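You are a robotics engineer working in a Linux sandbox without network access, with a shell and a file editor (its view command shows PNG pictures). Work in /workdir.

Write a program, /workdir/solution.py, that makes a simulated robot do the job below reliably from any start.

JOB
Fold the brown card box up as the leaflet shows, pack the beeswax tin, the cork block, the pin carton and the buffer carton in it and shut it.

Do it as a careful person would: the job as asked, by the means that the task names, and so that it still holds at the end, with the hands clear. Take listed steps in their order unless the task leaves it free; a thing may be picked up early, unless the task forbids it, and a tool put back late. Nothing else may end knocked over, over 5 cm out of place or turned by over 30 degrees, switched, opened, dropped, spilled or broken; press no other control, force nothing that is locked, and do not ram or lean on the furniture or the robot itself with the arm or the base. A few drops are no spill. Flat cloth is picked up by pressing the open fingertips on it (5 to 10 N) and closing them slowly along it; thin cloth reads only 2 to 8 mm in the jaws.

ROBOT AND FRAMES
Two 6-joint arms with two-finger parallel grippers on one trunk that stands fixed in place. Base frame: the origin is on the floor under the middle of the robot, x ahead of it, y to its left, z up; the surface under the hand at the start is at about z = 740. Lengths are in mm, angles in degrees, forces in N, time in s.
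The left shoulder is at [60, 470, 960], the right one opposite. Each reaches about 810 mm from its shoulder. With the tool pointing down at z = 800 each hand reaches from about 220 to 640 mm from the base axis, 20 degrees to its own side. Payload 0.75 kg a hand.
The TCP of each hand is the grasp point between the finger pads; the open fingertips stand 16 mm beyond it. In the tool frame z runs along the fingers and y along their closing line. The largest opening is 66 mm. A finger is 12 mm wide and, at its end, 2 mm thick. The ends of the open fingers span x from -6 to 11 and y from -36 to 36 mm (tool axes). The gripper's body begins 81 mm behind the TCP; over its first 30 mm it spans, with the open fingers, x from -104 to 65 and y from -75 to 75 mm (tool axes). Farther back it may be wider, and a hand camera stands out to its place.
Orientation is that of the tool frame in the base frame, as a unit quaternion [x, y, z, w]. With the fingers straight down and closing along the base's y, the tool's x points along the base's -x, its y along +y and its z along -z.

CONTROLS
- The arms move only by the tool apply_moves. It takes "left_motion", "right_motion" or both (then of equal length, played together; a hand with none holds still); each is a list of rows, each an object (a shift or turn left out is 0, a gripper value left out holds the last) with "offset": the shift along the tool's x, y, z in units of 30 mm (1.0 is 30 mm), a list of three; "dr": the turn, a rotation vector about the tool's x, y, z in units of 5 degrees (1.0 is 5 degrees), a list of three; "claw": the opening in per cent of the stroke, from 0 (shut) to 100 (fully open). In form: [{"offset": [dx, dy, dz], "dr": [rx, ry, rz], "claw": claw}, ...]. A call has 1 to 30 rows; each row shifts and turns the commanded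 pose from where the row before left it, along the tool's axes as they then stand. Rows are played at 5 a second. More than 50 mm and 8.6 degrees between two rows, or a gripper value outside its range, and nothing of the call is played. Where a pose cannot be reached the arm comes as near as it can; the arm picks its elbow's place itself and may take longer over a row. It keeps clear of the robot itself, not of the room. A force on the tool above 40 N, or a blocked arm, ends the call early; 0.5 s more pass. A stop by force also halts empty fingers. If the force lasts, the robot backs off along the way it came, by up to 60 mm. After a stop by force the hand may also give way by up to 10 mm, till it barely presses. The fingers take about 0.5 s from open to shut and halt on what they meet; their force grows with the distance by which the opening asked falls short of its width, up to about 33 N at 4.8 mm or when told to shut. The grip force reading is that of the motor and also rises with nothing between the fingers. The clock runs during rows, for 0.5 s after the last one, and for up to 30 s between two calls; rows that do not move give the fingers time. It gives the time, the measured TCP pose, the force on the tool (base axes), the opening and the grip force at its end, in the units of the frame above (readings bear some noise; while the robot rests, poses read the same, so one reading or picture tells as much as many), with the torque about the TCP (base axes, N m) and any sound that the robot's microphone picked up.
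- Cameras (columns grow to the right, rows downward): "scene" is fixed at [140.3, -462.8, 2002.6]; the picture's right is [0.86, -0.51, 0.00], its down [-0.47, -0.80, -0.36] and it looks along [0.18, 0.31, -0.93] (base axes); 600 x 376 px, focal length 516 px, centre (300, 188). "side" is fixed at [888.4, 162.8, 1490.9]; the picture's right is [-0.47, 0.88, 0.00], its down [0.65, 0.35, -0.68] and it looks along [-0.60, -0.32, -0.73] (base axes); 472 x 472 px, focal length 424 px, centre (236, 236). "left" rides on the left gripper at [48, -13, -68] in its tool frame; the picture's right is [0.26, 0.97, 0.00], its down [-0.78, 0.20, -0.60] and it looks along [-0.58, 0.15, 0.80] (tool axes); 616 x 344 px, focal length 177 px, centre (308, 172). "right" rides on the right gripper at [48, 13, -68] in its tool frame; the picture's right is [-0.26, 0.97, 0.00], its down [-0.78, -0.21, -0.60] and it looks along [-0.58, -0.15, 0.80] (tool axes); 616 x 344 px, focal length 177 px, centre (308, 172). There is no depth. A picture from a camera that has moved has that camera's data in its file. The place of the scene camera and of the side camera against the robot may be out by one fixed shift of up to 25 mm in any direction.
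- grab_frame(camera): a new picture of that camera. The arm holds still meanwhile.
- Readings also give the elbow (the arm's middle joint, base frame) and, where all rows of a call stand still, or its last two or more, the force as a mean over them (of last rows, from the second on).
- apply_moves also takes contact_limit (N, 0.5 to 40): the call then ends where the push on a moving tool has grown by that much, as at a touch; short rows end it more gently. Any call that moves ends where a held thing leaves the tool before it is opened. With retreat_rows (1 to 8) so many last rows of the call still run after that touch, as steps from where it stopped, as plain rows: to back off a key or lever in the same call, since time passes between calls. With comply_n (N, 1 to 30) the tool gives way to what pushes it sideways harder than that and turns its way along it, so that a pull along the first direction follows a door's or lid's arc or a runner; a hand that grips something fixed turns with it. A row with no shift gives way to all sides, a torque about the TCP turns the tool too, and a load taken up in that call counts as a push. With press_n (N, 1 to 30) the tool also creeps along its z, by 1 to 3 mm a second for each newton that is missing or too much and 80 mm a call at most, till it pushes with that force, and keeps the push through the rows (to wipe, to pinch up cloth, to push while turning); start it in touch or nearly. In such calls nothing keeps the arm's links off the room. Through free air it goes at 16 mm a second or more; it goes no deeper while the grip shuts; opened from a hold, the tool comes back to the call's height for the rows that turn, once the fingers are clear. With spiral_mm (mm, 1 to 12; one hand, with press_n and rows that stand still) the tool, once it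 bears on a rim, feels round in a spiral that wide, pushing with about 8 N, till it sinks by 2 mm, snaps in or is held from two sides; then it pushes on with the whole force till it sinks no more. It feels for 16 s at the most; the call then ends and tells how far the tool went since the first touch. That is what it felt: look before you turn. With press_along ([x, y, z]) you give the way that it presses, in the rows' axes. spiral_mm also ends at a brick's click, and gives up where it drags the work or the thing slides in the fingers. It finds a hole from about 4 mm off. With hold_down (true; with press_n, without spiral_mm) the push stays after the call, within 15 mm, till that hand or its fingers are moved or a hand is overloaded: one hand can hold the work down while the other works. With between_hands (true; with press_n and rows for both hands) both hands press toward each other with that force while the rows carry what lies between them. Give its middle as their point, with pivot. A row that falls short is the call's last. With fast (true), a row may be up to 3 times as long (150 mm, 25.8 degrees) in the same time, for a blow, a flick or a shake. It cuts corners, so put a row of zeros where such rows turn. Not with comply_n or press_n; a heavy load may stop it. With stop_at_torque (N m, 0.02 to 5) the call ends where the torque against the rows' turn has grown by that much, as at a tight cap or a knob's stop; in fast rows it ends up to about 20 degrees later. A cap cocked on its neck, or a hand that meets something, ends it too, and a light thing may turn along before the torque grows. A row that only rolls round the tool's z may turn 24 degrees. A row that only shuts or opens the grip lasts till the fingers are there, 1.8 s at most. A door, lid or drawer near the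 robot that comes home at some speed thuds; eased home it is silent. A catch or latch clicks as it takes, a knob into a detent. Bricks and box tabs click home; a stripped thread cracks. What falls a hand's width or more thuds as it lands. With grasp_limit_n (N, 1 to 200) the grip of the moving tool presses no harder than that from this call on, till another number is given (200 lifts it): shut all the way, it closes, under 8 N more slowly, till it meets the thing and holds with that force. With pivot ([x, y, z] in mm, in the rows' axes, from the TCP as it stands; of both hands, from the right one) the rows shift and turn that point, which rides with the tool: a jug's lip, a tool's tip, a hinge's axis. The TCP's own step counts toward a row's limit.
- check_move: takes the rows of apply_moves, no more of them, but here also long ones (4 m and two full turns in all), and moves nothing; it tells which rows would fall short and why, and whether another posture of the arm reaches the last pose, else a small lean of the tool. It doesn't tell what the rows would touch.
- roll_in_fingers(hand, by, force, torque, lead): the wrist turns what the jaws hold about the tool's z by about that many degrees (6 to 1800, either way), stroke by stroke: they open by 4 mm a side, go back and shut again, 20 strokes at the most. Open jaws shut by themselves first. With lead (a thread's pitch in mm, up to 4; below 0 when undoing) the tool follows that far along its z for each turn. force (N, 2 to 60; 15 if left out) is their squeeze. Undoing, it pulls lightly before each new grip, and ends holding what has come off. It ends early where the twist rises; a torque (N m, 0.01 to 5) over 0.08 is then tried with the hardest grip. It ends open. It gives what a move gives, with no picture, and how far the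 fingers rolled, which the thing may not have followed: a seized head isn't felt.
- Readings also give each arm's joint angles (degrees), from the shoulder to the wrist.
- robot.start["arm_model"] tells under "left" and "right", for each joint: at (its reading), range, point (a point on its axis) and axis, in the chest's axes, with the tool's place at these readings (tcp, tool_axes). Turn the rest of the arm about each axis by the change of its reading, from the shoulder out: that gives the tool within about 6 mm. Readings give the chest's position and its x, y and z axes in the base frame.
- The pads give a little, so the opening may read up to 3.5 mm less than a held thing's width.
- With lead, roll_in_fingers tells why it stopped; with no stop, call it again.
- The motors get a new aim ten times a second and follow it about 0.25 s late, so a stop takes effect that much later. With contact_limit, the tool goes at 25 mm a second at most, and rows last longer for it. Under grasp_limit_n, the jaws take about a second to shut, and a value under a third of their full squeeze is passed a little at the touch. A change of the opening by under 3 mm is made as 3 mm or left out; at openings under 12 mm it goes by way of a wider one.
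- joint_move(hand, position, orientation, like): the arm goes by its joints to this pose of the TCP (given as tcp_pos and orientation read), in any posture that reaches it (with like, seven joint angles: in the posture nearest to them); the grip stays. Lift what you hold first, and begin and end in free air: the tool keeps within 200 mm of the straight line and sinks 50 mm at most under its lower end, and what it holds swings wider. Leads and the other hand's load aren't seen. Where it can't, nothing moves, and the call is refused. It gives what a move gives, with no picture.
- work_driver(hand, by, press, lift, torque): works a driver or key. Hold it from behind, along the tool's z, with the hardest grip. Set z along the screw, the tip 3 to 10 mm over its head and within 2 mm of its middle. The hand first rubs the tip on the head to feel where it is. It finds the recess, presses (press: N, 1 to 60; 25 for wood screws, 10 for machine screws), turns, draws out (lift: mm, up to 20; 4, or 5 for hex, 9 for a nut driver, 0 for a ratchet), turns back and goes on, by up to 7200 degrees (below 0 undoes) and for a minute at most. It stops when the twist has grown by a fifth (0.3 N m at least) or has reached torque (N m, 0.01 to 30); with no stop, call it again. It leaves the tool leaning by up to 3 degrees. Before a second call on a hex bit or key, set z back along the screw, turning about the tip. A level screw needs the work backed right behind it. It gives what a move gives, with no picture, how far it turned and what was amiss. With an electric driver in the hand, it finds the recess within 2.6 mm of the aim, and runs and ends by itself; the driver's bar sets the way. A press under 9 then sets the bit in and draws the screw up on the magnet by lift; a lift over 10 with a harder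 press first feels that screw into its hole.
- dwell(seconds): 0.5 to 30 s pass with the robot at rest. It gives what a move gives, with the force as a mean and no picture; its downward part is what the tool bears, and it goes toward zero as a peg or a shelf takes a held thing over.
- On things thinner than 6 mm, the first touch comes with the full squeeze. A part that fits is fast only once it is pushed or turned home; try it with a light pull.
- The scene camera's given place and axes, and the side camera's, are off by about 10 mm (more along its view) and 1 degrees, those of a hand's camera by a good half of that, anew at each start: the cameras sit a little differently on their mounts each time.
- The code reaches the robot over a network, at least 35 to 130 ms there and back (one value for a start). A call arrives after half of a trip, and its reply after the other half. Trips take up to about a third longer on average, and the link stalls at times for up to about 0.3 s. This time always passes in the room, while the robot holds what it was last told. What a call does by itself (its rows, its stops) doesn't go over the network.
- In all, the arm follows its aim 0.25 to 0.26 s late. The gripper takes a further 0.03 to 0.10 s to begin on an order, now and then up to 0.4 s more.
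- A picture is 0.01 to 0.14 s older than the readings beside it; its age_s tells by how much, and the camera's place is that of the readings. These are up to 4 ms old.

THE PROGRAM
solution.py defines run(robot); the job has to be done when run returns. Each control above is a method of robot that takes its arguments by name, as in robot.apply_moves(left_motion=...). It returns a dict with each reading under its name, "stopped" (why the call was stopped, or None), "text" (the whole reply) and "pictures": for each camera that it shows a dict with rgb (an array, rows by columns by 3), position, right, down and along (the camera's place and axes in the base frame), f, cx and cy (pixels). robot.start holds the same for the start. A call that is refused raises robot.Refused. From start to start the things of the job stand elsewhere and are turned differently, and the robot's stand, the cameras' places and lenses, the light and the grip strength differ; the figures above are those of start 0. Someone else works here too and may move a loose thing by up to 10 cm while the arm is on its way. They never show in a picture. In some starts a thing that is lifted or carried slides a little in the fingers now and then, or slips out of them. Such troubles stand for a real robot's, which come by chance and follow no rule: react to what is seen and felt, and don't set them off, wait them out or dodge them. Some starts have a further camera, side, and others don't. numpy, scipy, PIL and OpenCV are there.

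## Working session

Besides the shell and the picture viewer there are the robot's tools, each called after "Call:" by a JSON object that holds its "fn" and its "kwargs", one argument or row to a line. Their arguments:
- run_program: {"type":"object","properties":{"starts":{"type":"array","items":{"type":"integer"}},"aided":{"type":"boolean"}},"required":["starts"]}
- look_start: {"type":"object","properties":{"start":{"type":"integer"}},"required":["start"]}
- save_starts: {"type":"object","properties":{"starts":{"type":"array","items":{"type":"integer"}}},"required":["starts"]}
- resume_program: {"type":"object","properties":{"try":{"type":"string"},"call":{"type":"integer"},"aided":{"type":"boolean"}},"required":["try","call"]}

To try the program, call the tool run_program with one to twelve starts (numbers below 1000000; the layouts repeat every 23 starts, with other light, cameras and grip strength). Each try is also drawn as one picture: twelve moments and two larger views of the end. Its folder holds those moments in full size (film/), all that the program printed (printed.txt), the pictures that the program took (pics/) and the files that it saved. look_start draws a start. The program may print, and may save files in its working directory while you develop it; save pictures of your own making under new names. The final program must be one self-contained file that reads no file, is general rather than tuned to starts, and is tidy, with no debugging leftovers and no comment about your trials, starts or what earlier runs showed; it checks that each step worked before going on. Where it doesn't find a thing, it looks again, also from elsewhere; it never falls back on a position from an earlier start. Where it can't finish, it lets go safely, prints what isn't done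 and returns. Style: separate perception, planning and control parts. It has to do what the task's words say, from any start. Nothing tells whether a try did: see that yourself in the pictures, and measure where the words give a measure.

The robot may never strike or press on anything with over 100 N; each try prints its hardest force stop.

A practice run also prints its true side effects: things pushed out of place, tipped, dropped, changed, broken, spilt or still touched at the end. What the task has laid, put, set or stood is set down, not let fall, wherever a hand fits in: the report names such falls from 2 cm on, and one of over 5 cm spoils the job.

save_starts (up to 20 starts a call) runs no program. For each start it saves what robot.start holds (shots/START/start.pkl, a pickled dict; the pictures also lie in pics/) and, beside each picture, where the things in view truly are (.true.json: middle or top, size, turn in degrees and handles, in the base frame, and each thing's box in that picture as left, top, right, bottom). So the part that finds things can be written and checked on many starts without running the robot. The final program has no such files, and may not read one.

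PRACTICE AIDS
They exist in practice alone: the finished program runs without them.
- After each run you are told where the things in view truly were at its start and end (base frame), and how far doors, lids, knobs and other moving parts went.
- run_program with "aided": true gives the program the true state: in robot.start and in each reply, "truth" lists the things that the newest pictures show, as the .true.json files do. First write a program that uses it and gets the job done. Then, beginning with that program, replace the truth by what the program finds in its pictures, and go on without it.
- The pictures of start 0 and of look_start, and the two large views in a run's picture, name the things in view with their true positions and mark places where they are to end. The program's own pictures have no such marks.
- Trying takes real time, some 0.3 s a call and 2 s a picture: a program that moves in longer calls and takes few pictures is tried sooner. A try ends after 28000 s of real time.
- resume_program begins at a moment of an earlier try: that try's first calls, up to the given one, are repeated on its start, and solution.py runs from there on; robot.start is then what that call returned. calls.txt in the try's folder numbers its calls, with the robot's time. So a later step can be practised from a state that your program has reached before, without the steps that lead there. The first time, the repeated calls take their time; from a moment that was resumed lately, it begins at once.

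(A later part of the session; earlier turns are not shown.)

```bash
cd /workdir; cat src/p5_fold.py src/p8_job.py; cat L S
```

```text
from p4_plan import *

# ----------------------------------------------------------------------------
# Planning: moves that the steps share
# ----------------------------------------------------------------------------

SETTING_TIME = 30       # that a fold is held, so that the card takes a set
LEADING, HELPING = "right", "left"


def table(x, points):
    """The values of a table of rows (x, values...) at x."""
    xs, *columns = zip(*points)
    values = [np.interp(x, xs, column) for column in columns]
    return values if len(values) > 1 else values[0]


class Worker:
    """Moves in the frame of the box."""

    def __init__(self, rig, eyes):
        self.rig, self.eyes, self.angle = rig, eyes, eyes.angle

    def goal(self, *args, **options):
        return goal_at(self.eyes.place, *args, **options)

    def along(self, *vector):
        return turn(EZ, self.eyes.place[2]) @ np.ravel(vector)

    def lift(self, *hands, height=90):
        """Stop pushing and go straight up."""
        goals = {hand: self.rig[hand].goal.pushing(0) for hand in hands}
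        self.rig.move({h: [g, g.moved(max(TABLE + height - g.tip[2], 0) * EZ)] for h, g in goals.items()})

    def hold_down(self, hand, x, y, newtons, meanwhile, lean=0, splay=22):
        """Press the box on the table with shut fingertips, while the other hand gets ready."""
        spot = self.goal((x, SIGN[hand] * y, CARD), tool(lean, -splay * SIGN[hand], EY))
        self.rig.travel({hand: spot.moved(85 * EZ), OTHER[hand]: meanwhile})
        self.rig.place({hand: spot.moved(8 * EZ)}, within=4)
        self.rig.move({hand: [spot, spot.pushing(-newtons * EZ)]}, step=4)

    def pinch(self, goals, gap, above):
        """Come down on upright card from a place above it and shut the fingers on it."""
        self.rig.place({hand: goal.opened(gap).moved(above) for hand, goal in goals.items()})
        self.rig.move({hand: goal.opened(gap) for hand, goal in goals.items()}, step=15)
        self.shut_on_card(goals)

    def shut_on_card(self, goals):
        self.rig.move(goals, rest=3)
        if not all(0.8 < self.rig[hand].gap < 5 for hand in goals):
            raise Failed("the fingers have missed the card")

    def let_go(self, hands, gap, away):
        goals = {hand: self.rig[hand].goal.pushing(0).opened(gap) for hand in hands}
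        self.rig.move({hand: [goal, goal, goal, goal.moved(away)] for hand, goal in goals.items()})


# ----------------------------------------------------------------------------
# Planning: folding
# ----------------------------------------------------------------------------

FRONT_HINGE, BACK_HINGE = PANELS["front wall"].hinge, PANELS["back wall"].hinge
SIDE_Y = PANELS["left side"].hinge[1]
WALL, LID, FLAP = 43.2, 112.8, 35.0     # lengths from crease to crease or edge


def on_inner_wall(wall, bend, radius, off):
    """A point off the outer face of the inner wall, and the way into that face."""
    top = min(0.7 * bend, 90)
    rot, shift = panel_frames({"front wall": wall, "wall top": top, "inner wall": bend - top})["inner wall"]
    return rot @ vec(PANELS["inner wall"].hinge[0] - radius, SIGN[LEADING] * 40, -off) + shift, rot @ EZ


class Folder(Worker):

    def slide(self, site, way):
        """Press on the box with both hands and slide it through some places to the site."""
        places = [self.eyes.place, *way]
        x, y, lean = (70, 85, 0) if self.angle("left side") < 10 else (15, 66, -12)
        if self.eyes.belief.root == "lid":
            x, y, lean = 150, 66, 0

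        def spot(hand, place):
            return goal_at(place, (x, SIGN[hand] * y, CARD), tool(lean, -18 * SIGN[hand], EY))

        def path(hand):
            spots = [spot(hand, place) for place in places]
            return [b.pushing(3 * unit(b.tip - a.tip) - 9 * EZ) for a, b in zip(spots, spots[1:])]

        self.rig.travel(both(lambda h: spot(h, places[0]).moved(75 * EZ)))
        self.rig.place(both(lambda h: spot(h, places[0]).moved(14 * EZ)), within=4)
        self.rig.move(both(lambda h: spot(h, places[0]).pushing(-9 * EZ)), step=4)
        self.rig.move(both(path), step=10, swing=3)
        self.lift(*HANDS)
        self.eyes.survey({"box": site}, {}, drift=(7, 7, 3))

    def fold_up(self, hand, name, x, peak):
        """Fold a panel that lies on the table up and over, with the outer finger."""
        rig, arm, holder = self.rig, self.rig[hand], OTHER[hand]
        out, hinge = SIGN[hand] * EY, vec(x, PANELS[name].hinge[1], CARD / 2)
        length = np.abs(PANELS[name].outline[:, 1]).max() - abs(hinge[1])

        def at(angle, radius, lean, force=(0, 0, 0)):
            point = hinge + radius * ray(angle, out) - CARD / 2 * ray(angle + 90, out)
            return self.goal(point, tool(0, -SIGN[hand] * lean, EY), STROKE, force, finger=out)

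        def bending(angle, radius):
            return table(angle, [(0, 0), (10, 110), (45, 150), (160, 170)]) / radius * ray(angle + 90, out)

        def scoop():
            """Press against the cut edge and raise it by friction. Tells whether it came along."""
            holding, beside = rig[holder].goal, at(0, length + 8, 10)
            rig.place({hand: beside.moved(7 * EZ)})
            rig.move({hand: [beside.pushing(-4 * EZ), at(0, length, 10, -3 * EZ - 3 * out)]}, step=2)
            rig.move({hand: at(0, length, 10, -2 * EZ - 13 * out),
                      holder: holding.pushing(holding.force + self.along(5 * out))})
            miss = (arm.tip - arm.goal.tip) * [1, 1, 0]
            rig.move({hand: [at(a, length, 10, bending(a, length) - 13 * ray(a, out)).moved(miss)
                             for a in sweep(0, 42, 4)]}, step=3)
            held = (arm.goal.tip - arm.tip) @ self.along(ray(42, out)) < 9
            rig.move({hand: [at(42, length + 8, 10), at(25, length + 22, 20)], holder: holding}, step=10)
            return held

        self.hold_down(holder, x, 45, 23, at(0, length + 8, 10).moved(70 * EZ), splay=27)
        if self.angle(name) > 18 or any(scoop() for _ in range(3)):
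            radius = length - 9
            rig.move({hand: [at(25, length + 14, 30), at(6, length + 8, 30), at(8, radius, 30)]}, step=6)
            rig.move({hand: [at(a, radius, 30, min(a / 50, 1) * bending(a, radius)) for a in sweep(8, peak, 10)]}, step=6)
            rig.wait(SETTING_TIME)
            rig.move({hand: [at(a, radius, 30) for a in sweep(peak, 55, 20)]}, step=12)
        self.lift(hand, holder)
        self.eyes.survey({name: 0.58 * peak + 4}, unsure=[name])

    def fold_ear(self, hand, end, peak):
        """Pinch an ear from above and turn it in about its crease."""
        s, name = SIGN[hand], f"{hand} {end} ear"
        way, radius, height, lean, hold_x = (-1, 30, 22.5, -10, 20) if end == "front" else (1, 37, 27.5, 15, -10)
        root, start = vec(way * 58.3, s * SIDE_Y, CARD / 2), self.angle(name)

        def at(angle, side):
            rot = turn(EX, s * (side - 90)) @ turn(EZ, -s * way * angle)
            return self.goal(root + rot @ vec(way * radius, 0, height), rot @ tool(lean, 0, EY))

        side = self.angle(hand + " side")
        upright, rest = max(side, 86), 0.58 * peak + 4
        self.hold_down(OTHER[hand], hold_x, 48, 16, at(start, side).opened(40).moved(65 * EZ))
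        self.pinch({hand: at(start, side)}, 40, 30 * EZ)
        self.rig.move({hand: [at(a, upright) for a in sweep(start, peak, 12)]})
        self.rig.wait(SETTING_TIME)
        self.rig.move({hand: [at(a, upright) for a in sweep(peak, rest + 5, 12)]})
        self.let_go([hand], 26, 60 * EZ)
        self.lift(OTHER[hand])
        self.eyes.survey({name: rest}, unsure=[name])

    def tip_up(self, way, lean, splay, forth, back):
        """Hold both sides and stand the tray on its front or back, so that the wall there is folded up.

        The courses forth and back give, by the tray's slope, the x of its hinge on the table.
        """
        hinge = BACK_HINGE if way > 0 else FRONT_HINGE
        start = self.goal(hinge, np.eye(3)).tip[0]
        forth = [(8, start), *forth]

        def at(hand, slope, course, press=0):
            tilt = turn(EX, -SIGN[hand] * splay)
            grip = vec(18 * way, SIGN[hand] * SIDE_Y, CARD / 2) + 21 * tilt @ EZ
            rot = turn(EY, way * slope)
            goal = self.goal(hinge + rot @ (grip - hinge), rot @ tilt @ tool(way * lean, 0, EY),
                             force=-press * np.clip((slope - 35) / 35, 0, 1) * EZ)
            return goal.moved((table(slope, course) - start) * EX)

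        self.rig.travel(both(lambda h: at(h, 0, forth).opened(36).moved(85 * EZ)))
        self.pinch(both(lambda h: at(h, 0, forth)), 36, 35 * EZ)
        self.rig.move(both(lambda h: [at(h, a, forth, 8) for a in sweep(0, 91, 5)]), step=12, swing=4)
        self.rig.wait(SETTING_TIME)
        self.rig.move(both(lambda h: [at(h, a, back) for a in sweep(91, back[0][0], 5)]), swing=4)
        self.let_go(HANDS, 30, 70 * EZ)
        return self.eyes.place + (back[0][1] - start) * EX

    def raise_front_wall(self):
        place = self.tip_up(-1, 32, 13, [(40, 400), (80, 425)], [(3, 284), (12, 284), (75, 425)])
        self.eyes.survey({"box": place, "front wall": 46, "left front ear": 75, "right front ear": 75},
                         unsure=["front wall"], drift=(7, 7, 3))

    def raise_back_wall(self):
        """Leaves the box lying on its lid."""
        course = [(46, 305), (65, 262), (78, 234), (90, 222)]
        place = self.tip_up(1, 47, 3, [(20, 380), *course], course)
        self.eyes.survey({"box": place, "back wall": 45, "root": "lid"}, {"box": place, "back wall": 45}, {},
                         unsure=["back wall"], drift=(7, 7, 3))

    def across_wall(self, point, lean, gap, force, finger):
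        s = SIGN[LEADING]
        return self.goal(point, tool(lean, -10 * s, s * EX), gap, force, finger=finger)

    def bend_wall_top(self):
        """Push the front wall upright with the outer finger and bend its top over the ears."""
        start = self.angle("front wall")

        def under_edge(wall, push=0):
            lean = table(wall, [(start, -12), (88, 12)])
            edge, inward = on_inner_wall(wall, 0, 39.4, 0)
            return self.across_wall(edge - 14 * ray(94 + lean), lean, STROKE, push * inward, -EX)

        def on_face(bend, push=0):
            point, inward = on_inner_wall(84, bend, 26, 1)
            return self.across_wall(point, table(bend, [(15, 18), (50, 25)]), STROKE, push * inward, -EX)

        ready = under_edge(start).moved(-8 * EX)
        self.hold_down(HELPING, 22, 52, 20, ready.moved(vec(15, 0, 70)), lean=-10)
        self.rig.place({LEADING: [ready.moved(vec(6, 0, 35)), ready]})
        self.rig.move({LEADING: [under_edge(a, 3) for a in sweep(start, 84, 8)]}, step=6, swing=4)
        self.rig.move({LEADING: [on_face(a, 3.5 + a / 40) for a in (15, 30, 50, 70, 90)]}, step=6)
        self.rig.wait(SETTING_TIME)
        self.rig.move({LEADING: [on_face(60), on_face(30), on_face(30).moved(-45 * EX)]})
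        self.lift(LEADING, HELPING, height=110)
        self.eyes.survey({"front wall": 56, "wall top": 34, "inner wall": 3}, unsure=["front wall", "wall top"])

    def roll_inner_wall(self):
        """Roll the inner wall over the ears with the inner finger and squeeze it till its tabs click."""
        rig, clicks = self.rig, self.rig.clicks
        wall, bend = self.angle("front wall"), self.angle("wall top") + self.angle("inner wall")
        y = SIGN[LEADING] * 40

        def rolling(wall, bend, off=1, push=1):
            lean, clear, newtons = table(bend, [(50, 20, 18, 3), (90, 15, 18, 6), (105, 15, 10, 8), (120, 12, 5, 8)])
            point, inward = on_inner_wall(wall, bend, 26, off)
            gap = (point[0] - (FRONT_HINGE[0] - WALL * cosd(wall) - clear)) / cosd(lean)
            return self.across_wall(point, lean, np.clip(gap, 0, STROKE), push * newtons * inward, EX)

        def tucking(x, z, lean=0, down=0):
            gap = (x + 63) / cosd(lean) if x > -56 else 0
            return self.across_wall((x, y, z), lean, gap, (4, 0, -down), EX)

        ready = rolling(wall, bend, 14, 0)
        self.hold_down(HELPING, 22, 52, 20, ready.moved(50 * EZ), lean=-10)
        rig.place({LEADING: ready}, within=4)
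        upright = min(bend + 18, 120)
        path = [rolling(wall, bend, 2), rolling((wall + 84) / 2, (bend + upright) / 2), rolling(84, upright)]
        path += [rolling(table(a, [(90, 84), (120, 90)]), a, 0) for a in sweep(upright, 120, 15)]
        rig.move({LEADING: path}, step=5)
        rig.move({LEADING: [tucking(-28, 27, 6, 6), tucking(-29, 19, 0, 4), tucking(-33, 15, 0, 2)]}, step=4, swing=3)
        rig.move({LEADING: [tucking(-40, 15), tucking(-46, 17), tucking(-52, 20), tucking(-58, 21)]}, step=4, rest=2)
        for lean in (-10, 10, -15, 12):
            if rig.clicks < clicks + 2:
                rig.move({LEADING: tucking(-58, 21, lean)}, swing=3, rest=2)
        rig.move({LEADING: tucking(-58, 20)}, swing=3)
        self.let_go([LEADING], 30, 80 * EZ)
        self.lift(HELPING)
        latched = {"front wall": 89, "wall top": 80, "inner wall": 99, "left side": 89, "right side": 89,
                   "left front ear": 90, "right front ear": 90}
        self.eyes.survey(latched, {"front wall": 62, "wall top": 58, "inner wall": 50}, {})

    def set_on_base(self):
        """Press the tray down on its base, so that the lid rises off the table."""
        hand = "left" if self.eyes.place[1] > 0 else "right"
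        s, start = SIGN[hand], self.angle("back wall")

        def at(slope, off, push=0):
            point = BACK_HINGE + s * 30 * EY + 62 * ray(180 - slope) + off * ray(90 - slope)
            return self.goal(point, tool(-18 - slope / 3, -15 * s, EY), force=-push * EZ)

        self.rig.travel({hand: at(start, 20).moved(90 * ray(55))})
        self.rig.move({hand: at(start, 12)})
        self.rig.move({hand: [at(a, 1.5) for a in sweep(start, 0, 5)] + [at(0, 1.5, 4)]}, step=5)
        self.lift(hand)
        self.eyes.survey({"root": "base"}, {}, drift=(8, 8, 4))

    def fold_flap(self):
        """Raise the lid till its flap can be pinched, and turn the flap in."""
        rig, s, start = self.rig, SIGN[LEADING], self.angle("back wall")
        hinge, peak = BACK_HINGE + s * 50 * EY, 106

        def along_flap(slope):
            return turn(EY, 90 - slope) @ tool(0, -15 * s, s * EX)

        def behind(slope, radius, off, gap=STROKE):
            point = hinge + radius * ray(slope) + off * ray(slope - 90)
            return self.goal(point, along_flap(table(slope, [(start, 90), (72, 73)])), gap, finger=EX)

        def holding(slope, flap):
            point = hinge + (WALL + LID) * ray(slope) + 8 * ray(slope + flap)
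            return self.goal(point, along_flap(slope + flap))

        edge = behind(start, WALL + LID + FLAP, 0)
        self.hold_down(HELPING, -5, 55, 15, edge.moved(vec(0, 0, 45)), lean=-18)
        rig.place({LEADING: [edge.moved(vec(14, 0, 20)), edge.moved(vec(14, 0, -26))]}, within=6)
        rig.move({LEADING: [behind(a, 164, 2) for a in sweep(start, 72, 6)]}, step=12)
        self.shut_on_card({LEADING: [behind(72, 164, 2, gap) for gap in (50, 35, 20, 4)] + [behind(72, 164, 0, 0)]})
        rig.move({LEADING: [holding(table(a, [(0, 72), (70, start)]), a) for a in sweep(0, peak, 8)]}, swing=4)
        rig.wait(SETTING_TIME)
        rig.move({LEADING: [holding(start, a) for a in sweep(peak, 65, 10)]})
        self.let_go([LEADING], 30, 60 * self.along(ray(start + 65)))
        self.lift(HELPING)
        self.eyes.survey({"flap": 62}, unsure=["flap"])
from p5_fold import *

# ----------------------------------------------------------------------------
# The job
# ----------------------------------------------------------------------------


@dataclass
class Step:
    name: str
    action: callable
    done: callable = None       # tells from the belief whether it has worked
    x: float = None             # how far from the robot the box has to be for it


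class Job:
    def __init__(self, robot):
        self.rig = Rig(robot)
        self.eyes = Lookout(self.rig)
        self.folder = Folder(self.rig, self.eyes)
        self.room, self.site = None, USUAL_SITE

    def get_ready(self):
        self.eyes.first_look()
        self.room = Room(obstacles(self.eyes.scene.view(self.eyes.belief)))
        self.site = self.room.site()

    def bring_to(self, x):
        """Slide the box to its site, at some distance from the robot."""
        site = vec(x, *self.site[1:])
        for slack in (1.0, 1.2, 1.6, 2.0):
            if (np.abs(self.eyes.place - site) < slack * vec(8, 12, 4.5)).all():
                return
            self.folder.slide(site, self.room.way(self.eyes.place, site))
        raise Failed("the box does not slide to its site")

    def steps(self):
        """The steps in the leaflet's order."""
        eyes, folder, angle = self.eyes, self.folder, self.eyes.angle

        def folded(crease, least):
            return lambda: angle(crease) > least

        def bend():
            return angle("wall top") + angle("inner wall")

        yield Step("find the blank", self.get_ready)
        yield Step("calibrate", eyes.calibrate, x=self.site[0])
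        for hand in HANDS:
            yield Step(f"fold the {hand} side up", partial(folder.fold_up, hand, hand + " side", 0, 127),
                       folded(hand + " side", 68), self.site[0])
        for hand in HANDS:
            yield Step(f"fold the {hand} front ear in", partial(folder.fold_ear, hand, "front", 106),
                       folded(hand + " front ear", 50), 341)
        yield Step("fold the front wall up", folder.raise_front_wall, folded("front wall", 35), 338)
        yield Step("bend the wall top", folder.bend_wall_top, lambda: bend() > 20, 346)
        yield Step("roll the inner wall in", folder.roll_inner_wall,
                   lambda: bend() > 160 and angle("front wall") > 80, 346)
        for hand in HANDS:
            yield Step(f"fold the {hand} back ear in", partial(folder.fold_ear, hand, "back", 148),
                       folded(hand + " back ear", 70), 329)
        yield Step("fold the back wall up", folder.raise_back_wall, folded("back wall", 35), 332)
        for hand in HANDS:
            yield Step(f"fold the {hand} wing in", partial(folder.fold_up, hand, hand + " wing", 174, 162),
                       folded(hand + " wing", 90), 245)
        yield Step("set the box on its base", folder.set_on_base, lambda: eyes.belief.root == "base", 247)
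        yield Step("fold the flap", folder.fold_flap, folded("flap", 45), 250)

    def attempt(self, step):
        for tries in range(4):
            if step.done() if step.done else tries:
                return
            if tries == 3:
                raise Failed(f"could not {step.name}")
            if step.x:
                self.bring_to(step.x)
            step.action()
#!/bin/bash
# usage: L [run prefix] [from step] [to step]
d=$(ls -d /workdir/runs/${1:-}* | tail -1); awk -v a=${2:-0} -v b=${3:-99} '/^== [0-9]/{k=$2} k>=a&&k<=b' $d/log.txt | grep -v " pic [a-z]* | *$\|hover:.*| *$"
#!/bin/bash
# summary of all starts of a run
for d in /workdir/runs/$1*; do echo "##### $(basename $d)"; grep -h "${2:-^==\|FIT\|REFUSED\|stop\|reach}" $d/log.txt | cut -c1-${3:-220}; done
```

```bash
cd /workdir; sed -n 330,350p ex.py; echo ......; sed -n '465,$p' ex.py; ls runs | tail -8; cat dry.py
```

```text
        a=48
        for c in (35,25,15,8,0):
            s.mv('lid%d'%c,step=8,swing=4,**{h:[at(t) for t in np.linspace(a,c,4)]}); a=c
        s.pic('side'); s.mv('press',**{h:at(0,F=-12*EZ)},rest=2); s.spy.dwell(seconds=10); s.pic('side')
        s.mv('ease',**{h:at(0,F=0*EZ)},rest=2); s.mv('ease',**{h:at(8,F=0*EZ)},rest=2);  s.mv('ease',**{h:at(25,F=0*EZ)},rest=2)
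        s.pl('up',within=9,**{h:s.rig[h].goal.moved(60*EZ)}); s.spy.dwell(seconds=10)
    def shut3(s,h,Y=10,holds=()):
        sg=SIGN[h]; o=OTHER[h]; s.loc(); P=vec(61.5,sg*Y,1.5); u=lambda t:vec(cosd(t),0,sind(t)); b0=s.spy.ang('BW')
        Rh=tool(37,0,EY); b=s.rig[o]; T=vec(5,-sg*106.5,24); oh=lambda gap,up=0:s.g(T+up*vec(-.3,0,1),Rh,gap)
        s.pl('far',within=9,**{o:oh(30,80)}); s.pl('over',**{o:oh(30,45)}); s.mv('down',step=15,**{o:oh(30)}); s.mv('grip',rest=3,**{o:oh(0)}); s.loc()
        def at(t,out=0,F=None):
            H=P+43.2*u(min(t,90))+114*u(t); l=np.interp(t,[50,65,80,100,162,168,176],[18,33,48,54,54,40,20]); R=tool(l,0,EY)
            if F is None: F=np.interp(t,[b0,55,78,120,150],[0,1,5,5,4])*u(np.interp(t,[55,78,115,160],[-150,-116,-98,-95]))
            k=np.clip((t-158)/6,0,1); p=H+(1-k)*(20*R[:,2]-11.3*R[:,0])+k*(-20*u(t)+1.5*u(t-90)-5.5*R[:,0])
            return s.g(p+out*EX,R,0,F)
        s.pl('far',within=9,**{h:[s.rig[h].goal.moved(30*EZ),at(b0,10).moved(85*EZ)]})
        s.pl('down',within=6,**{h:[at(b0,14).moved(60*EZ),at(b0,14)]})
        s.mv('raise',step=12,**{h:[at(t) for t in np.linspace(b0,80,8)]}); s.mv('raise',step=12,**{h:[at(t) for t in np.linspace(80,112,8)]}); s.pic('side')
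        s.mv('open',rest=2,**{o:oh(24)}); s.pl('leave',within=9,**{o:[oh(24).moved(s.B@vec(-28,0,36)),oh(24).moved(s.B@vec(-30,-sg*110,50))]})
        a=112
        for c in (130,145,155,162,168,174,180):
......
            R=turn(EX,-sg*ly)@tool(l,0,EY); n=u(90-g); N=0.15/d*1000 if N is None else N
            return s.g(P+43.2*EZ+d*u(180-g)+1.5*n+(5.5*abs(R[:,0]@n)+2*abs(R[:,1]@n))*n,R,0,-N*u(90-g/2))
        s.mv('slide',step=8,**{h:[on(25,92,40,5),on(25,70,15,20),on(25,d)]}); s.pic('side'); s.loc()
        def w(X,z=54,F=0):
            R=turn(EX,sg*25)@tool(16,0,EY); return s.g(vec(X,-sg*Yw,z)+5.5*R[:,0],R,0,(F,0,0))
        s.pl('wall',within=2,**{o:[w(-85,90).moved(s.B@(-sg*100*EY)),w(-85,70),w(-80)]}); s.pic('side',o)
        s.mv('bend',step=4,**{o:w(-64,F=2)}); s.mv('bend',step=4,**{o:w(-50,F=4),h:on(25,d,N=5)}); s.pic('side')
        s.mv('land',step=4,**{o:w(-50,F=4),h:on(18,d,N=9)}); s.mv('land',step=4,**{o:w(-48,F=5),h:on(14,d,N=15)});  s.pic('side')
        s.mv('push',step=4,**{o:w(-46,F=8),h:on(10,d,N=15)}); s.pic('side')
        s.mv('ease',step=8,**{o:[w(-56),w(-80,60),w(-85,100)]})
        s.mv('press',step=5,**{h:on(0,d,N=18)},rest=2); s.pic('side')
        s.mv('up',**{h:[on(0,d,N=0),on(0,d,N=0).moved(70*EZ)]}); s.spy.dwell(seconds=30); s.pic('side')
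    def shut8(s,h,Y=35,Yv=55,g0=22):
        sg=SIGN[h]; o=OTHER[h]; s.loc(); P=vec(61.5,sg*Y,1.5); u=lambda t:vec(cosd(t),0,sind(t)); b0=s.spy.ang('BW'); b=s.rig[o]; a=s.rig[h]
        def at(t,out=0):
            H=P+43.2*u(min(t,90))+114*u(t); R=tool(np.interp(t,[50,65,80,100],[18,33,48,54]),0,EY)
            F=np.interp(t,[b0,55,78,120,150],[0,1,4,4,2.5])*u(np.interp(t,[55,78,115,160],[-150,-116,-98,-95]))
            return s.g(H+20*R[:,2]-11.3*R[:,0]+out*EX,R,0,F)
        s.pl('down',within=6,**{h:[at(b0,24).moved(60*EZ),at(b0,16)]})
        s.mv('raise',step=12,**{h:[at(t) for t in np.linspace(b0,80,8)]}); s.mv('raise',step=12,**{h:[at(t) for t in np.linspace(80,116,8)]})
        g=b.goal; s.mv('open',rest=2,**{o:replace(g,gap=24)}); g=b.goal
        s.pl('leave',within=9,**{o:[g.moved(s.B@vec(-28,0,36)),g.moved(s.B@vec(-50,-sg*120,50))]})
        s.mv('lid160',step=8,**{h:[at(t) for t in np.linspace(116,160,8)]}); s.pic('side'); s.loc()
    def vee(s,o,g,Yv=15,off=0,F=(0,0,0),lat=34):
        so=SIGN[o]; u=lambda t:vec(cosd(t),0,sind(t)); A=vec(61.5,so*Yv,44.7)+58*u(180-g)+4*u(90-g)
        lean=-np.degrees(np.arccos((64.5-A[0])/66)); lean=np.interp(g,[0,22],[-18,-34]); R=tool(lean,0,so*EX); c=u(lean)
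        R=turn(c,-so*lat)@R
        return s.g(A+33*c+off*u(90+lean),R,66,F)
    def wall(s,h,X,z=55,F=0,Yw=-15):
        sg=SIGN[h]; R=turn(EX,-sg*22)@tool(16,0,EY); return s.g(vec(X,sg*Yw,z)+5.5*R[:,0],R,0,(F,0,0))
    def shut9(s,h):
        sg=SIGN[h]; o=OTHER[h]; a=s.rig[h]; s.spy.finger={o:EX}
        s.pl('vee',within=2,**{o:s.rig[o].glide(s.vee(o,22,130,70))+[s.vee(o,22,30,40),s.vee(o,22,15,6)]}); s.mv('vee',step=4,**{o:s.vee(o,22,F=(0,0,-1))}); s.pic('side')
        g=replace(a.goal,force=np.zeros(3))
        s.mv('unhook',step=6,**{h:[g.moved(s.B@vec(0,0,22)),g.moved(s.B@vec(-55,0,30))]}); s.loc()
        s.pl('wall',within=2,**{h:[s.wall(h,-90,85),s.wall(h,-84)]}); s.pic('side',h)
        for X,F in((-68,1),(-58,3),(-48,4.5),(-44,5)): s.mv('bend',step=4,**{h:s.wall(h,X,F=F),o:s.vee(o,22,F=(-0.6*F,0,-1.5))})
        s.pic('side')
        for g in(16,11): s.mv('in',step=4,**{o:s.vee(o,g,F=(-4,0,-5))})
        s.pic('side')
        s.mv('ease',step=6,**{h:[s.wall(h,-58),s.wall(h,-80,60)],o:s.vee(o,11,F=(0,0,-5))})
        s.mv('press',step=4,**{o:s.vee(o,0,F=(0,0,-12))},rest=2); s.pic('side')
        s.mv('up',step=8,**{o:[s.vee(o,0),s.vee(o,0,off=50)]}); s.spy.dwell(seconds=30); s.spy.dwell(seconds=30); s.pic('side')
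    def prs(s,o,g,Y=12,off=0,F=(0,0,0),d=58):
        so=SIGN[o]; u=lambda t:vec(cosd(t),0,sind(t)); R=turn(EX,-so*42)@tool(-20,0,EY)
        return s.g(vec(61.5,so*Y,44.7)+d*u(180-g)+2.5*u(90-g)+off*EZ,R,0,F)
    def wall(s,h,X,z=55,F=0,Yw=6):
        sg=SIGN[h]; R=turn(EX,-sg*16)@tool(14,0,EY); return s.g(vec(X,sg*Yw,z)+5.5*R[:,0],R,0,(F,0,0))
    def shut10(s,h,g0=20):
        sg=SIGN[h]; o=OTHER[h]; a=s.rig[h]
        s.pl('prs',within=2,**{o:s.rig[o].glide(s.prs(o,g0,140,50))+[s.prs(o,g0,12,30),s.prs(o,g0,12,8)]}); s.mv('prs',step=4,**{o:s.prs(o,g0,F=(0,0,-2))})
        g=replace(a.goal,force=np.zeros(3))
        s.mv('unhook',step=6,**{h:[g.moved(s.B@vec(0,0,22)),g.moved(s.B@vec(-55,0,30))]}); s.loc()
        s.pl('wall',within=2,**{h:[s.wall(h,-85,95),s.wall(h,-82)]}); s.pic('side',h)
        for X,F in((-68,1),(-58,2),(-50,3.5)): s.mv('bend',step=4,**{h:s.wall(h,X,F=F),o:s.prs(o,g0,F=(-0.6*F,0,-2-F/2))})
        s.pic('side')
        for g,F in((16,8),(11,12)): s.mv('in',step=4,**{o:s.prs(o,g,F=(-2,0,-F))})
        s.pic('side')
        s.mv('ease',step=6,**{h:[s.wall(h,-58),s.wall(h,-80,60)],o:s.prs(o,11,F=(0,0,-6))})
        s.mv('press',step=4,**{o:s.prs(o,0,F=(0,0,-14))},rest=2); s.pic('side')
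        s.mv('up',step=8,**{o:[s.prs(o,0),s.prs(o,0,off=10)]}); s.spy.dwell(seconds=30); s.spy.dwell(seconds=30); s.pic('side')
068_start21
068_start6
069_start13
069_start18
070_start0
070_start11
070_start13
070_start4
"""dry run: reach, joint jumps, clearances"""
import sys,pickle,inspect,traceback,collections
sys.path.insert(0,'/workdir/src')
from p8_job import *
import p3_control
from col import grip,pdist
S=pickle.load(open('/workdir/shots/0/start.pkl','rb'))
def stack():
    f=sys._getframe(1); o=[]
    while f: o.append(FI(f.f_code.co_filename,f.f_lineno,f.f_code.co_name)); f=f.f_back
    return o
FI=collections.namedtuple('FI','filename lineno function')
class Fake:
    start=S; Refused=KeyError
    def __getattr__(s,n): return lambda **k:{'stopped':None,'text':''}
G={}
def cloud(g):
    k=int(g.gap//8)
    if k not in G: G[k]=np.vstack([p[::5] for p in grip(min(k*8+4,66)).values()])
    return G[k]@g.rot.T+g.tip
def dry(site,first=1,items=None,verbose=False):
    job=Job(Fake()); rig=job.rig; eyes=job.eyes; res=collections.OrderedDict(); cur={}
    def take(r):
        rig.reading=r
        for a in rig.arms.values(): a.q=a.aim.copy(); a.tip,a.rot=a.goal.tip,a.goal.rot; a.gap=max(a.goal.gap,getattr(job,'fakegap',2))
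    rig.take=take
    def note(k,v,f=min):
        fr=[x for x in stack() if re.search('p[4-8]_',x.filename)]
        d=res.setdefault(cur['n'],{})
        if k not in d or f(v,d[k][0])==v: d[k]=(v,fr[0].lineno if len(fr)<3 else '%d<%d'%(fr[0].lineno,fr[1].lineno))
    add=p3_control.add_rows
    def add2(rows,arms,goals):
        q0={h:arms[h].aim.copy() for h in goals}; n=add(rows,arms,goals)
        C={h:cloud(arms[h].goal if h in arms else rig[h].goal) for h in HANDS}
        d=cKDTree(C['left']).query(C['right'],distance_upper_bound=30)[0].min()
        if d<15: note('hands',round(d))
        free=any(x.function=='travel' for x in stack())
        for h in goals:
            a=arms[h]; j=np.degrees(abs(a.aim-q0[h]).max())
            if j>14: note('jump',round(j),max)
            lim=np.degrees(np.minimum(a.aim-a.chain.limits[:,0],a.chain.limits[:,1]-a.aim))
            if lim.min()<6: note('lim%s%d'%(h[0],lim.argmin()),round(lim.min()))
            if np.degrees(a.aim[2])>0 and 0: pass
            w=np.linalg.norm(a.goal.tip-216*a.goal.rot[:,2]-vec(60,SIGN[h]*470,960)); note('el'+h[0],round(w),max)
            p=C[h]; dx=p[:,0]-180; dz=np.maximum(786-p[:,2],p[:,2]-850); d=np.where((dx<0)&(dz<0),np.maximum(dx,dz),np.hypot(np.maximum(dx,0),np.maximum(dz,0))).min()
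            if d<15: note('plat',round(d))
            if free and p[:,2].min()<960:
                for k,(R,t) in eyes.belief.box.frames().items():
                    d=pdist((p-t)@R,PANELS[k].outline).min()
                    if d<10: note('box:'+k,round(d))
        return n
    p3_control.add_rows=add2
    def survey(*outcomes,unsure=(),drift=(4,4,2)):
        eyes.belief=eyes.expecting(outcomes[0] if outcomes else {},drift); eyes.hover()
    eyes.survey=survey; eyes.belief.set('box',site,1); job.site=vec(*site); job.room=Room(np.zeros((1,3))); eyes.park(); 
    if hasattr(sys.modules[__name__],'setup'): setup(job,items)
    try:
        for i,step in enumerate(job.steps()):
            cur['n']='%d %s'%(i,step.name)
            if i==0: eyes.hover()
            if i<2: continue
            try:
                if step.x: job.bring_to(step.x); eyes.belief.set('box',(step.x+float(sys.argv[3]),*site[1:]),1)
                step.action()
            except Failed as e: res.setdefault(cur['n'],{})['FAIL']=(str(e),[x.lineno for x in traceback.extract_tb(e.__traceback__) if re.search('p[5-8]_',x.filename)]); eyes.hover()
    finally: p3_control.add_rows=add
    for n,d in res.items():
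        d={k:v for k,v in d.items() if not k.startswith('el') or v[0]>int(sys.argv[1])}
        if d: print('  ',n,' '.join('%s=%s@%s'%(k,*v) for k,v in d.items()))
if __name__=='__main__':
    _p=Lookout.park
    def park(self):
        for h in HANDS:
            a=self.rig[h]; a.goal=Goal(vec(260,SIGN[h]*680,1000),turn(EZ,SIGN[h]*35)@tool(0,0,EY),66); a.aim=a.joints_for(a.goal,a.chain.rest); a.command=a.tcp_at(a.aim)
    Lookout.park=park
    for site in eval(sys.argv[2]): print(site); dry(site)
```

```bash
cd /workdir; ./L 070_start13 2 8 | cut -c1-260
```

```text
== 2 fold the left side up @ 34 t=68 real=45 
#35 hold_down:38 L(1.6,125.1,77.1) e(1.6,-0.1,1.4) P(0,2,2) R(0.9,-48.1,87.6) e(0.9,-3.1,-0.4) P(3,2,-1)  |  
#36 hold_down:39 R(3.9,-45.2,12.9) e(3.9,-0.2,1.9) P(-1,1,-1)  |  
#37 hold_down:39 R(2.8,-44.0,11.7) e(2.8,1.0,0.7) P(-1,0,-0)  |  
#38 hold_down:40 R(0.8,-44.2,2.8) e(0.8,0.8,-0.2) P(-3,-4,-29)  | box=345,-88,3 
#39 scoop:113 L(0.4,126.6,11.8) e(0.4,1.4,-0.9) P(0,0,-3)  |  
#40 scoop:114 L(0.6,116.5,5.0) e(0.6,-0.7,-0.7) P(3,-7,-5)  |  
#41 scoop:115 L(3.0,113.6,5.7) e(3.0,-3.6,-0.0) P(0,-19,-0) R(0.8,-46.5,2.6) e(0.8,-1.5,-0.4) P(2,9,-27)  | box=346,-91,3 
#42 scoop:118 L(3.8,108.6,24.0) e(0.8,5.1,-11.0) P(3,-18,-2)  | LS=27 
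#43 scoop:121 L(0.7,133.1,39.0) e(0.7,-2.1,0.0) P(-3,4,3) R(1.3,-46.9,2.7) e(1.3,-1.9,-0.3) P(-3,0,-29)  | LS=9 
#44 fold_up:127 L(0.7,114.7,18.0) e(0.7,2.7,-3.2) P(4,-7,-2)  | box=346,-91,2 
#45 fold_up:128 L(-0.7,56.2,48.2) e(-0.7,-2.4,1.9) P(1,-4,-5)  | LS=123 
#46 fold_up:129  | box=346,-92,3 LS=127 
#47 fold_up:130 L(-0.2,96.7,45.3) e(-0.2,-2.1,0.1) P(-3,4,2)  | LS=76 
#48 lift:33 L(0.2,97.1,90.4) e(0.2,-1.6,0.4) P(0,1,3) R(-2.6,-46.7,88.9) e(-2.6,-1.7,-1.1) P(0,0,2)  | box=346,-91,3 
  FIT 104 0.65 261 base (343,-90,3) off(-3.5,1.2,-0.4) LS=74(-2) 
== 3 fold the right side up @ 51 t=130 real=83 
#52 hold_down:38 L(-0.1,42.3,88.1) e(-0.1,-2.7,0.1) P(2,-3,-0) R(-0.9,-125.8,75.0) e(-0.9,-0.6,-0.7) P(0,-1,-2)  |  
#53 hold_down:39 L(-1.5,44.7,12.9) e(-1.5,-0.3,1.9) P(0,0,-1)  |  
#54 hold_down:40 L(-0.6,47.1,2.0) e(-0.6,2.1,-1.0) P(-4,8,-23)  | box=345,-91,2 
#55 scoop:113 R(-1.9,-125.0,12.0) e(-1.9,0.2,-0.7) P(-1,-1,-1)  | box=345,-90,2 
#56 scoop:114 R(-1.0,-125.4,5.1) e(-1.0,-8.2,-0.7) P(9,15,-17)  |  
#57 scoop:115 L(-0.7,48.1,2.0) e(-0.7,3.1,-1.0) P(0,-6,-22) R(-0.9,-114.6,7.3) e(-0.9,2.6,1.6) P(4,16,-2)  | box=345,-89,3 
#58 scoop:118 R(-14.0,-82.2,34.8) e(-13.1,22.4,-0.3) P(1,0,3)  | RS=6 
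#59 scoop:121 L(-0.6,48.2,1.8) e(-0.6,3.2,-1.2) P(-4,5,-27) R(1.9,-134.6,38.1) e(1.9,0.6,-0.9) P(-4,-1,2)  |  
#60 scoop:113 R(0.2,-123.6,12.3) e(0.2,1.6,-0.4) P(2,2,-1)  |  
#61 scoop:114 R(0.2,-121.9,5.3) e(0.2,-4.7,-0.4) P(4,9,-5)  |  
#62 scoop:115 L(-0.6,48.7,1.9) e(-0.6,3.7,-1.1) P(2,-9,-24) R(-1.6,-113.2,6.3) e(-1.6,4.0,0.6) P(3,17,-2)  | box=345,-88,3 
#63 scoop:118 R(-4.0,-91.0,36.8) e(-2.4,12.0,1.8) P(-1,5,1)  | RS=63 
#64 scoop:121 L(-0.6,48.7,1.8) e(-0.6,3.7,-1.2) P(-4,4,-28) R(0.3,-134.9,38.7) e(0.3,0.3,-0.3) P(-3,-2,2)  | RS=29 
#65 fold_up:127 R(0.8,-112.7,21.5) e(0.8,-0.7,0.2) P(3,1,-2)  |  
#66 fold_up:128 R(-2.4,-56.5,46.6) e(-2.4,2.1,0.4) P(3,4,-4)  | RS=126 
#67 fold_up:129  | RS=130 
#68 fold_up:130 R(0.6,-97.7,44.9) e(0.6,1.0,-0.3) P(-2,0,-2)  | RS=77 
#69 lift:33 L(2.4,45.6,89.6) e(2.4,0.6,-0.4) P(0,1,2) R(-0.5,-98.7,89.6) e(-0.5,0.1,-0.4) P(1,-1,3)  | box=346,-89,3 
  FIT 100 0.63 261 base (342,-88,3) off(-3.5,1.3,-0.0) LS=73(-3) RS=78(+1) 
== 4 fold the left front ear in @ 72 t=201 real=123 
#73 hold_down:38 L(-88.4,111.9,88.0) e(-0.1,-0.3,-0.3) P(0,0,-2) w39.8 R(20.8,-48.4,86.0) e(0.8,-0.4,-2.0) P(3,1,-2)  |  
#74 hold_down:39 R(18.4,-48.3,12.9) e(-1.6,-0.3,1.9) P(-1,-1,-1)  |  
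#75 hold_down:40 R(18.6,-49.3,2.7) e(-1.4,-1.3,-0.3) P(2,4,-25)  | box=346,-88,3 
#76 pinch:44 L(-89.2,110.8,54.6) e(-0.9,-1.3,1.3) P(0,0,-2) w39.8  |  
#77 pinch:45 L(-88.9,112.5,24.4) e(-0.6,0.3,1.1) P(0,1,-1) w39.8  |  
#78 shut_on_c:49 L(-89.8,113.0,23.6) e(-1.5,0.8,0.3) P(2,-2,-7) w1.8  | LS=73 LFE=2 
#79 fold_ear:148 L(-47.2,78.5,26.9) e(2.8,-0.8,1.0) P(-2,7,4) w1.8  | box=347,-88,3 LS=84 LFE=106 
#80 fold_ear:149  | box=347,-87,3 
#81 fold_ear:150 L(-67.2,80.5,27.6) e(1.1,0.6,1.7) P(3,-6,-5) w1.8  | LFE=71 
#82 let_go:55 L(-65.8,78.9,86.6) e(2.5,-0.9,0.6) P(-1,2,2) w25.7  | LS=76 LFE=62 
#83 lift:33 R(20.3,-47.1,88.8) e(0.3,0.9,-1.2) P(0,0,3)  | box=347,-86,3 
  FIT 106 0.65 267 base (344,-86,3) off(-3.4,0.4,-0.1) LS=73(-2) RS=78(+1) LFE=62(+0) WT=5(+5) IW=5(+5) 
== 5 fold the right front ear in @ 86 t=259 real=162 
#87 hold_down:38 L(21.1,47.7,86.9) e(1.1,-0.3,-1.1) P(2,-4,-0) R(-86.6,-110.6,88.3) e(1.7,0.3,-0.3) P(-1,-1,-2) w40.0  |  
#88 hold_down:39 L(18.4,50.1,9.4) e(-1.6,2.1,-1.6) P(-1,0,-2)  |  
#89 hold_down:40 L(18.0,50.5,1.9) e(-2.0,2.5,-1.1) P(-3,4,-17)  | box=347,-87,3 
#90 pinch:44 R(-88.3,-111.0,55.0) e(0.0,-0.2,1.5) P(0,0,-2) w40.0  |  
#91 pinch:45 R(-89.3,-110.0,23.1) e(-1.0,0.8,-0.5) P(-1,-1,-2) w40.0  |  
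#92 shut_on_c:49 R(-89.4,-111.7,22.2) e(-1.1,-0.8,-1.4) P(1,2,-9) w1.8  |  
#93 fold_ear:148 R(-49.8,-77.9,24.7) e(0.3,1.4,-1.2) P(-5,-5,5) w1.8  | RS=86 RFE=104 
#94 fold_ear:149  | box=346,-87,2 
#95 fold_ear:150 R(-70.9,-78.8,25.1) e(-2.6,1.1,-0.8) P(4,3,-1) w1.8  | RFE=70 
#96 let_go:55 R(-70.6,-79.2,84.1) e(-2.3,0.7,-1.9) P(0,1,2) w25.7  | RS=77 RFE=61 
#97 lift:33 L(19.6,46.6,90.2) e(-0.4,-1.4,0.2) P(0,1,3)  |  
  FIT 107 0.65 271 base (342,-86,2) off(-3.6,1.2,0.3) LS=74(-2) RS=77(+0) LFE=63(+1) RFE=61(+0) WT=5(+5) IW=4(+4) 
== 6 fold the front wall up @ 100 t=317 real=194 
#101 tip_up:172 L(-17.1,111.4,106.4) e(0.9,0.2,-0.6) P(4,-4,0) w35.9 R(-17.5,-111.2,105.5) e(0.5,0.0,-1.4) P(4,2,-1) w37.7  |  
#102 pinch:44 L(-17.3,110.9,56.4) e(0.7,-0.3,-0.6) P(1,-1,-1) w35.9 R(-18.0,-111.3,57.7) e(-0.0,-0.0,0.7) P(-2,-2,-1) w37.7  |  
#103 pinch:45 L(-17.0,111.2,21.8) e(1.0,0.0,-0.2) P(3,-4,-2) w35.9 R(-18.5,-111.7,20.8) e(-0.5,-0.5,-1.2) P(4,3,-2) w37.7  |  
#104 shut_on_c:49 L(-16.5,110.6,21.7) e(1.5,-0.6,-0.3) P(2,-3,-3) w1.8 R(-17.9,-111.3,20.7) e(0.1,-0.1,-1.3) P(5,3,-3) w1.8  | box=346,-88,2 
#105 tip_up:174 L(63.5,104.1,49.1) e(2.4,-1.3,4.5) P(5,-4,-15) w1.8 R(68.9,-117.1,46.4) e(7.8,-0.1,1.8) P(5,4,-14) w1.8  | box=347,-87,2/t70 RS=79 LFE=83 RFE=84 FW=70 
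#106 tip_up:174 L(54.0,103.3,45.2) e(-7.2,-2.1,0.6) P(6,-6,-18) w1.8 R(60.9,-118.9,42.8) e(-0.3,-1.9,-1.9) P(5,3,-17) w1.8  | box=347,-87,2/t88 LFE=89 RFE=89 FW=89 
#107 tip_up:175  | box=347,-87,2/t89 
#108 tip_up:176 L(-10.9,110.6,34.0) e(5.3,-0.5,9.8) P(3,-4,-1) w1.8 R(-10.5,-111.5,34.2) e(5.6,-0.2,10.0) P(3,2,-2) w1.8  | box=358,-87,3/t16 RS=76 LFE=75 RFE=74 FW=46 
#109 tip_up:176 L(-16.5,111.4,25.0) e(-0.4,0.2,0.8) P(3,-4,-1) w1.8 R(-15.9,-111.0,24.2) e(0.3,0.4,-0.0) P(4,2,-1) w1.8  | box=348,-87,3/t2 
#110 let_go:55 L(-15.7,111.0,92.9) e(0.4,-0.1,-1.3) P(0,1,2) w29.9 R(-15.1,-110.1,92.3) e(1.0,1.3,-1.9) P(0,0,3) w29.9  | box=348,-87,3 LFE=72 
  FIT 93 0.60 263 base (344,-86,3) off(-4.1,1.4,-0.2) LS=72(-3) RS=76(-0) LFE=74(+2) RFE=74(+1) FW=44(-2) 
== 7 bend the wall top @ 113 t=384 real=239 
#114 hold_down:38 L(22.2,52.0,87.9) e(0.2,-0.0,-0.1) P(3,-5,-1) R(-90.4,-38.1,110.9) e(-1.0,1.1,-0.7) P(2,2,-0)  |  
#115 hold_down:39 L(21.1,53.9,9.6) e(-0.9,1.9,-1.4) P(2,-1,-1)  |  
#116 hold_down:40 L(21.9,52.8,2.2) e(-0.1,0.8,-0.8) P(-2,4,-24)  |  
#117 bend_wall:211 R(-104.4,-39.6,42.2) e(-0.1,-1.1,0.6) P(-1,-1,-2)  |  
#118 bend_wall:212 R(-32.7,-40.6,81.8) e(3.7,0.4,0.1) P(0,-3,3)  | LS=69 RS=70 LFE=88 RFE=88 FW=86 WT=3 IW=2 
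#119 bend_wall:213 R(-3.6,-40.5,71.2) e(1.4,1.9,4.6) P(2,3,-14)  | LFE=124 RFE=124 FW=100 WT=43 IW=12 
#120 bend_wall:214  | LFE=128 RFE=128 WT=49 IW=10 
#121 bend_wall:215 R(-70.6,-39.5,87.2) e(-0.5,0.4,0.3) P(-2,-3,3)  | LFE=76 RFE=76 FW=58 WT=27 IW=2 
#122 lift:33 L(22.2,51.8,113.4) e(0.2,-0.2,3.4) P(0,0,1) R(-71.0,-39.4,109.9) e(-0.9,0.4,-0.1) P(0,0,3)  |  
  FIT 100 0.66 243 base (344,-85,3) off(-3.6,2.0,-0.2) LS=67(-2) RS=68(-1) LFE=77(+1) RFE=77(+1) FW=58(+0) WT=24(-2) 
== 8 roll the inner wall in @ 125 t=438 real=269 
#126 hold_down:38 L(23.3,51.3,89.4) e(1.3,-0.7,1.4) P(3,-5,-1) R(-104.0,-39.3,117.7) e(0.1,0.7,-0.8) P(-1,-1,-2)  |  
#127 hold_down:39 L(20.9,52.4,9.9) e(-1.1,0.4,-1.1) P(0,1,-1)  |  
#128 hold_down:40 L(21.1,52.2,2.0) e(-0.9,0.2,-1.0) P(-4,7,-22)  | box=349,-88,3 
#129 roll_inne:237 R(-104.9,-38.9,70.7) e(-0.8,1.1,2.2) P(-2,-1,-2)  |  
#130 roll_inne:241 R(-47.1,-39.2,49.8) e(2.1,0.2,19.8) P(3,1,-5) w39.8  | box=350,-87,3 LS=77 RS=78 LFE=121 RFE=122 FW=96 WT=58 IW=14 stopped in row 22 (right hand): the force on the tool passed its limit at 40 N (the readings are from after the stop); the com
== FAILED stopped in row 22 (right hand): the force on the tool passed its limit at 40 N (the readings are from after the stop); the commanded pose is now the measured one
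```

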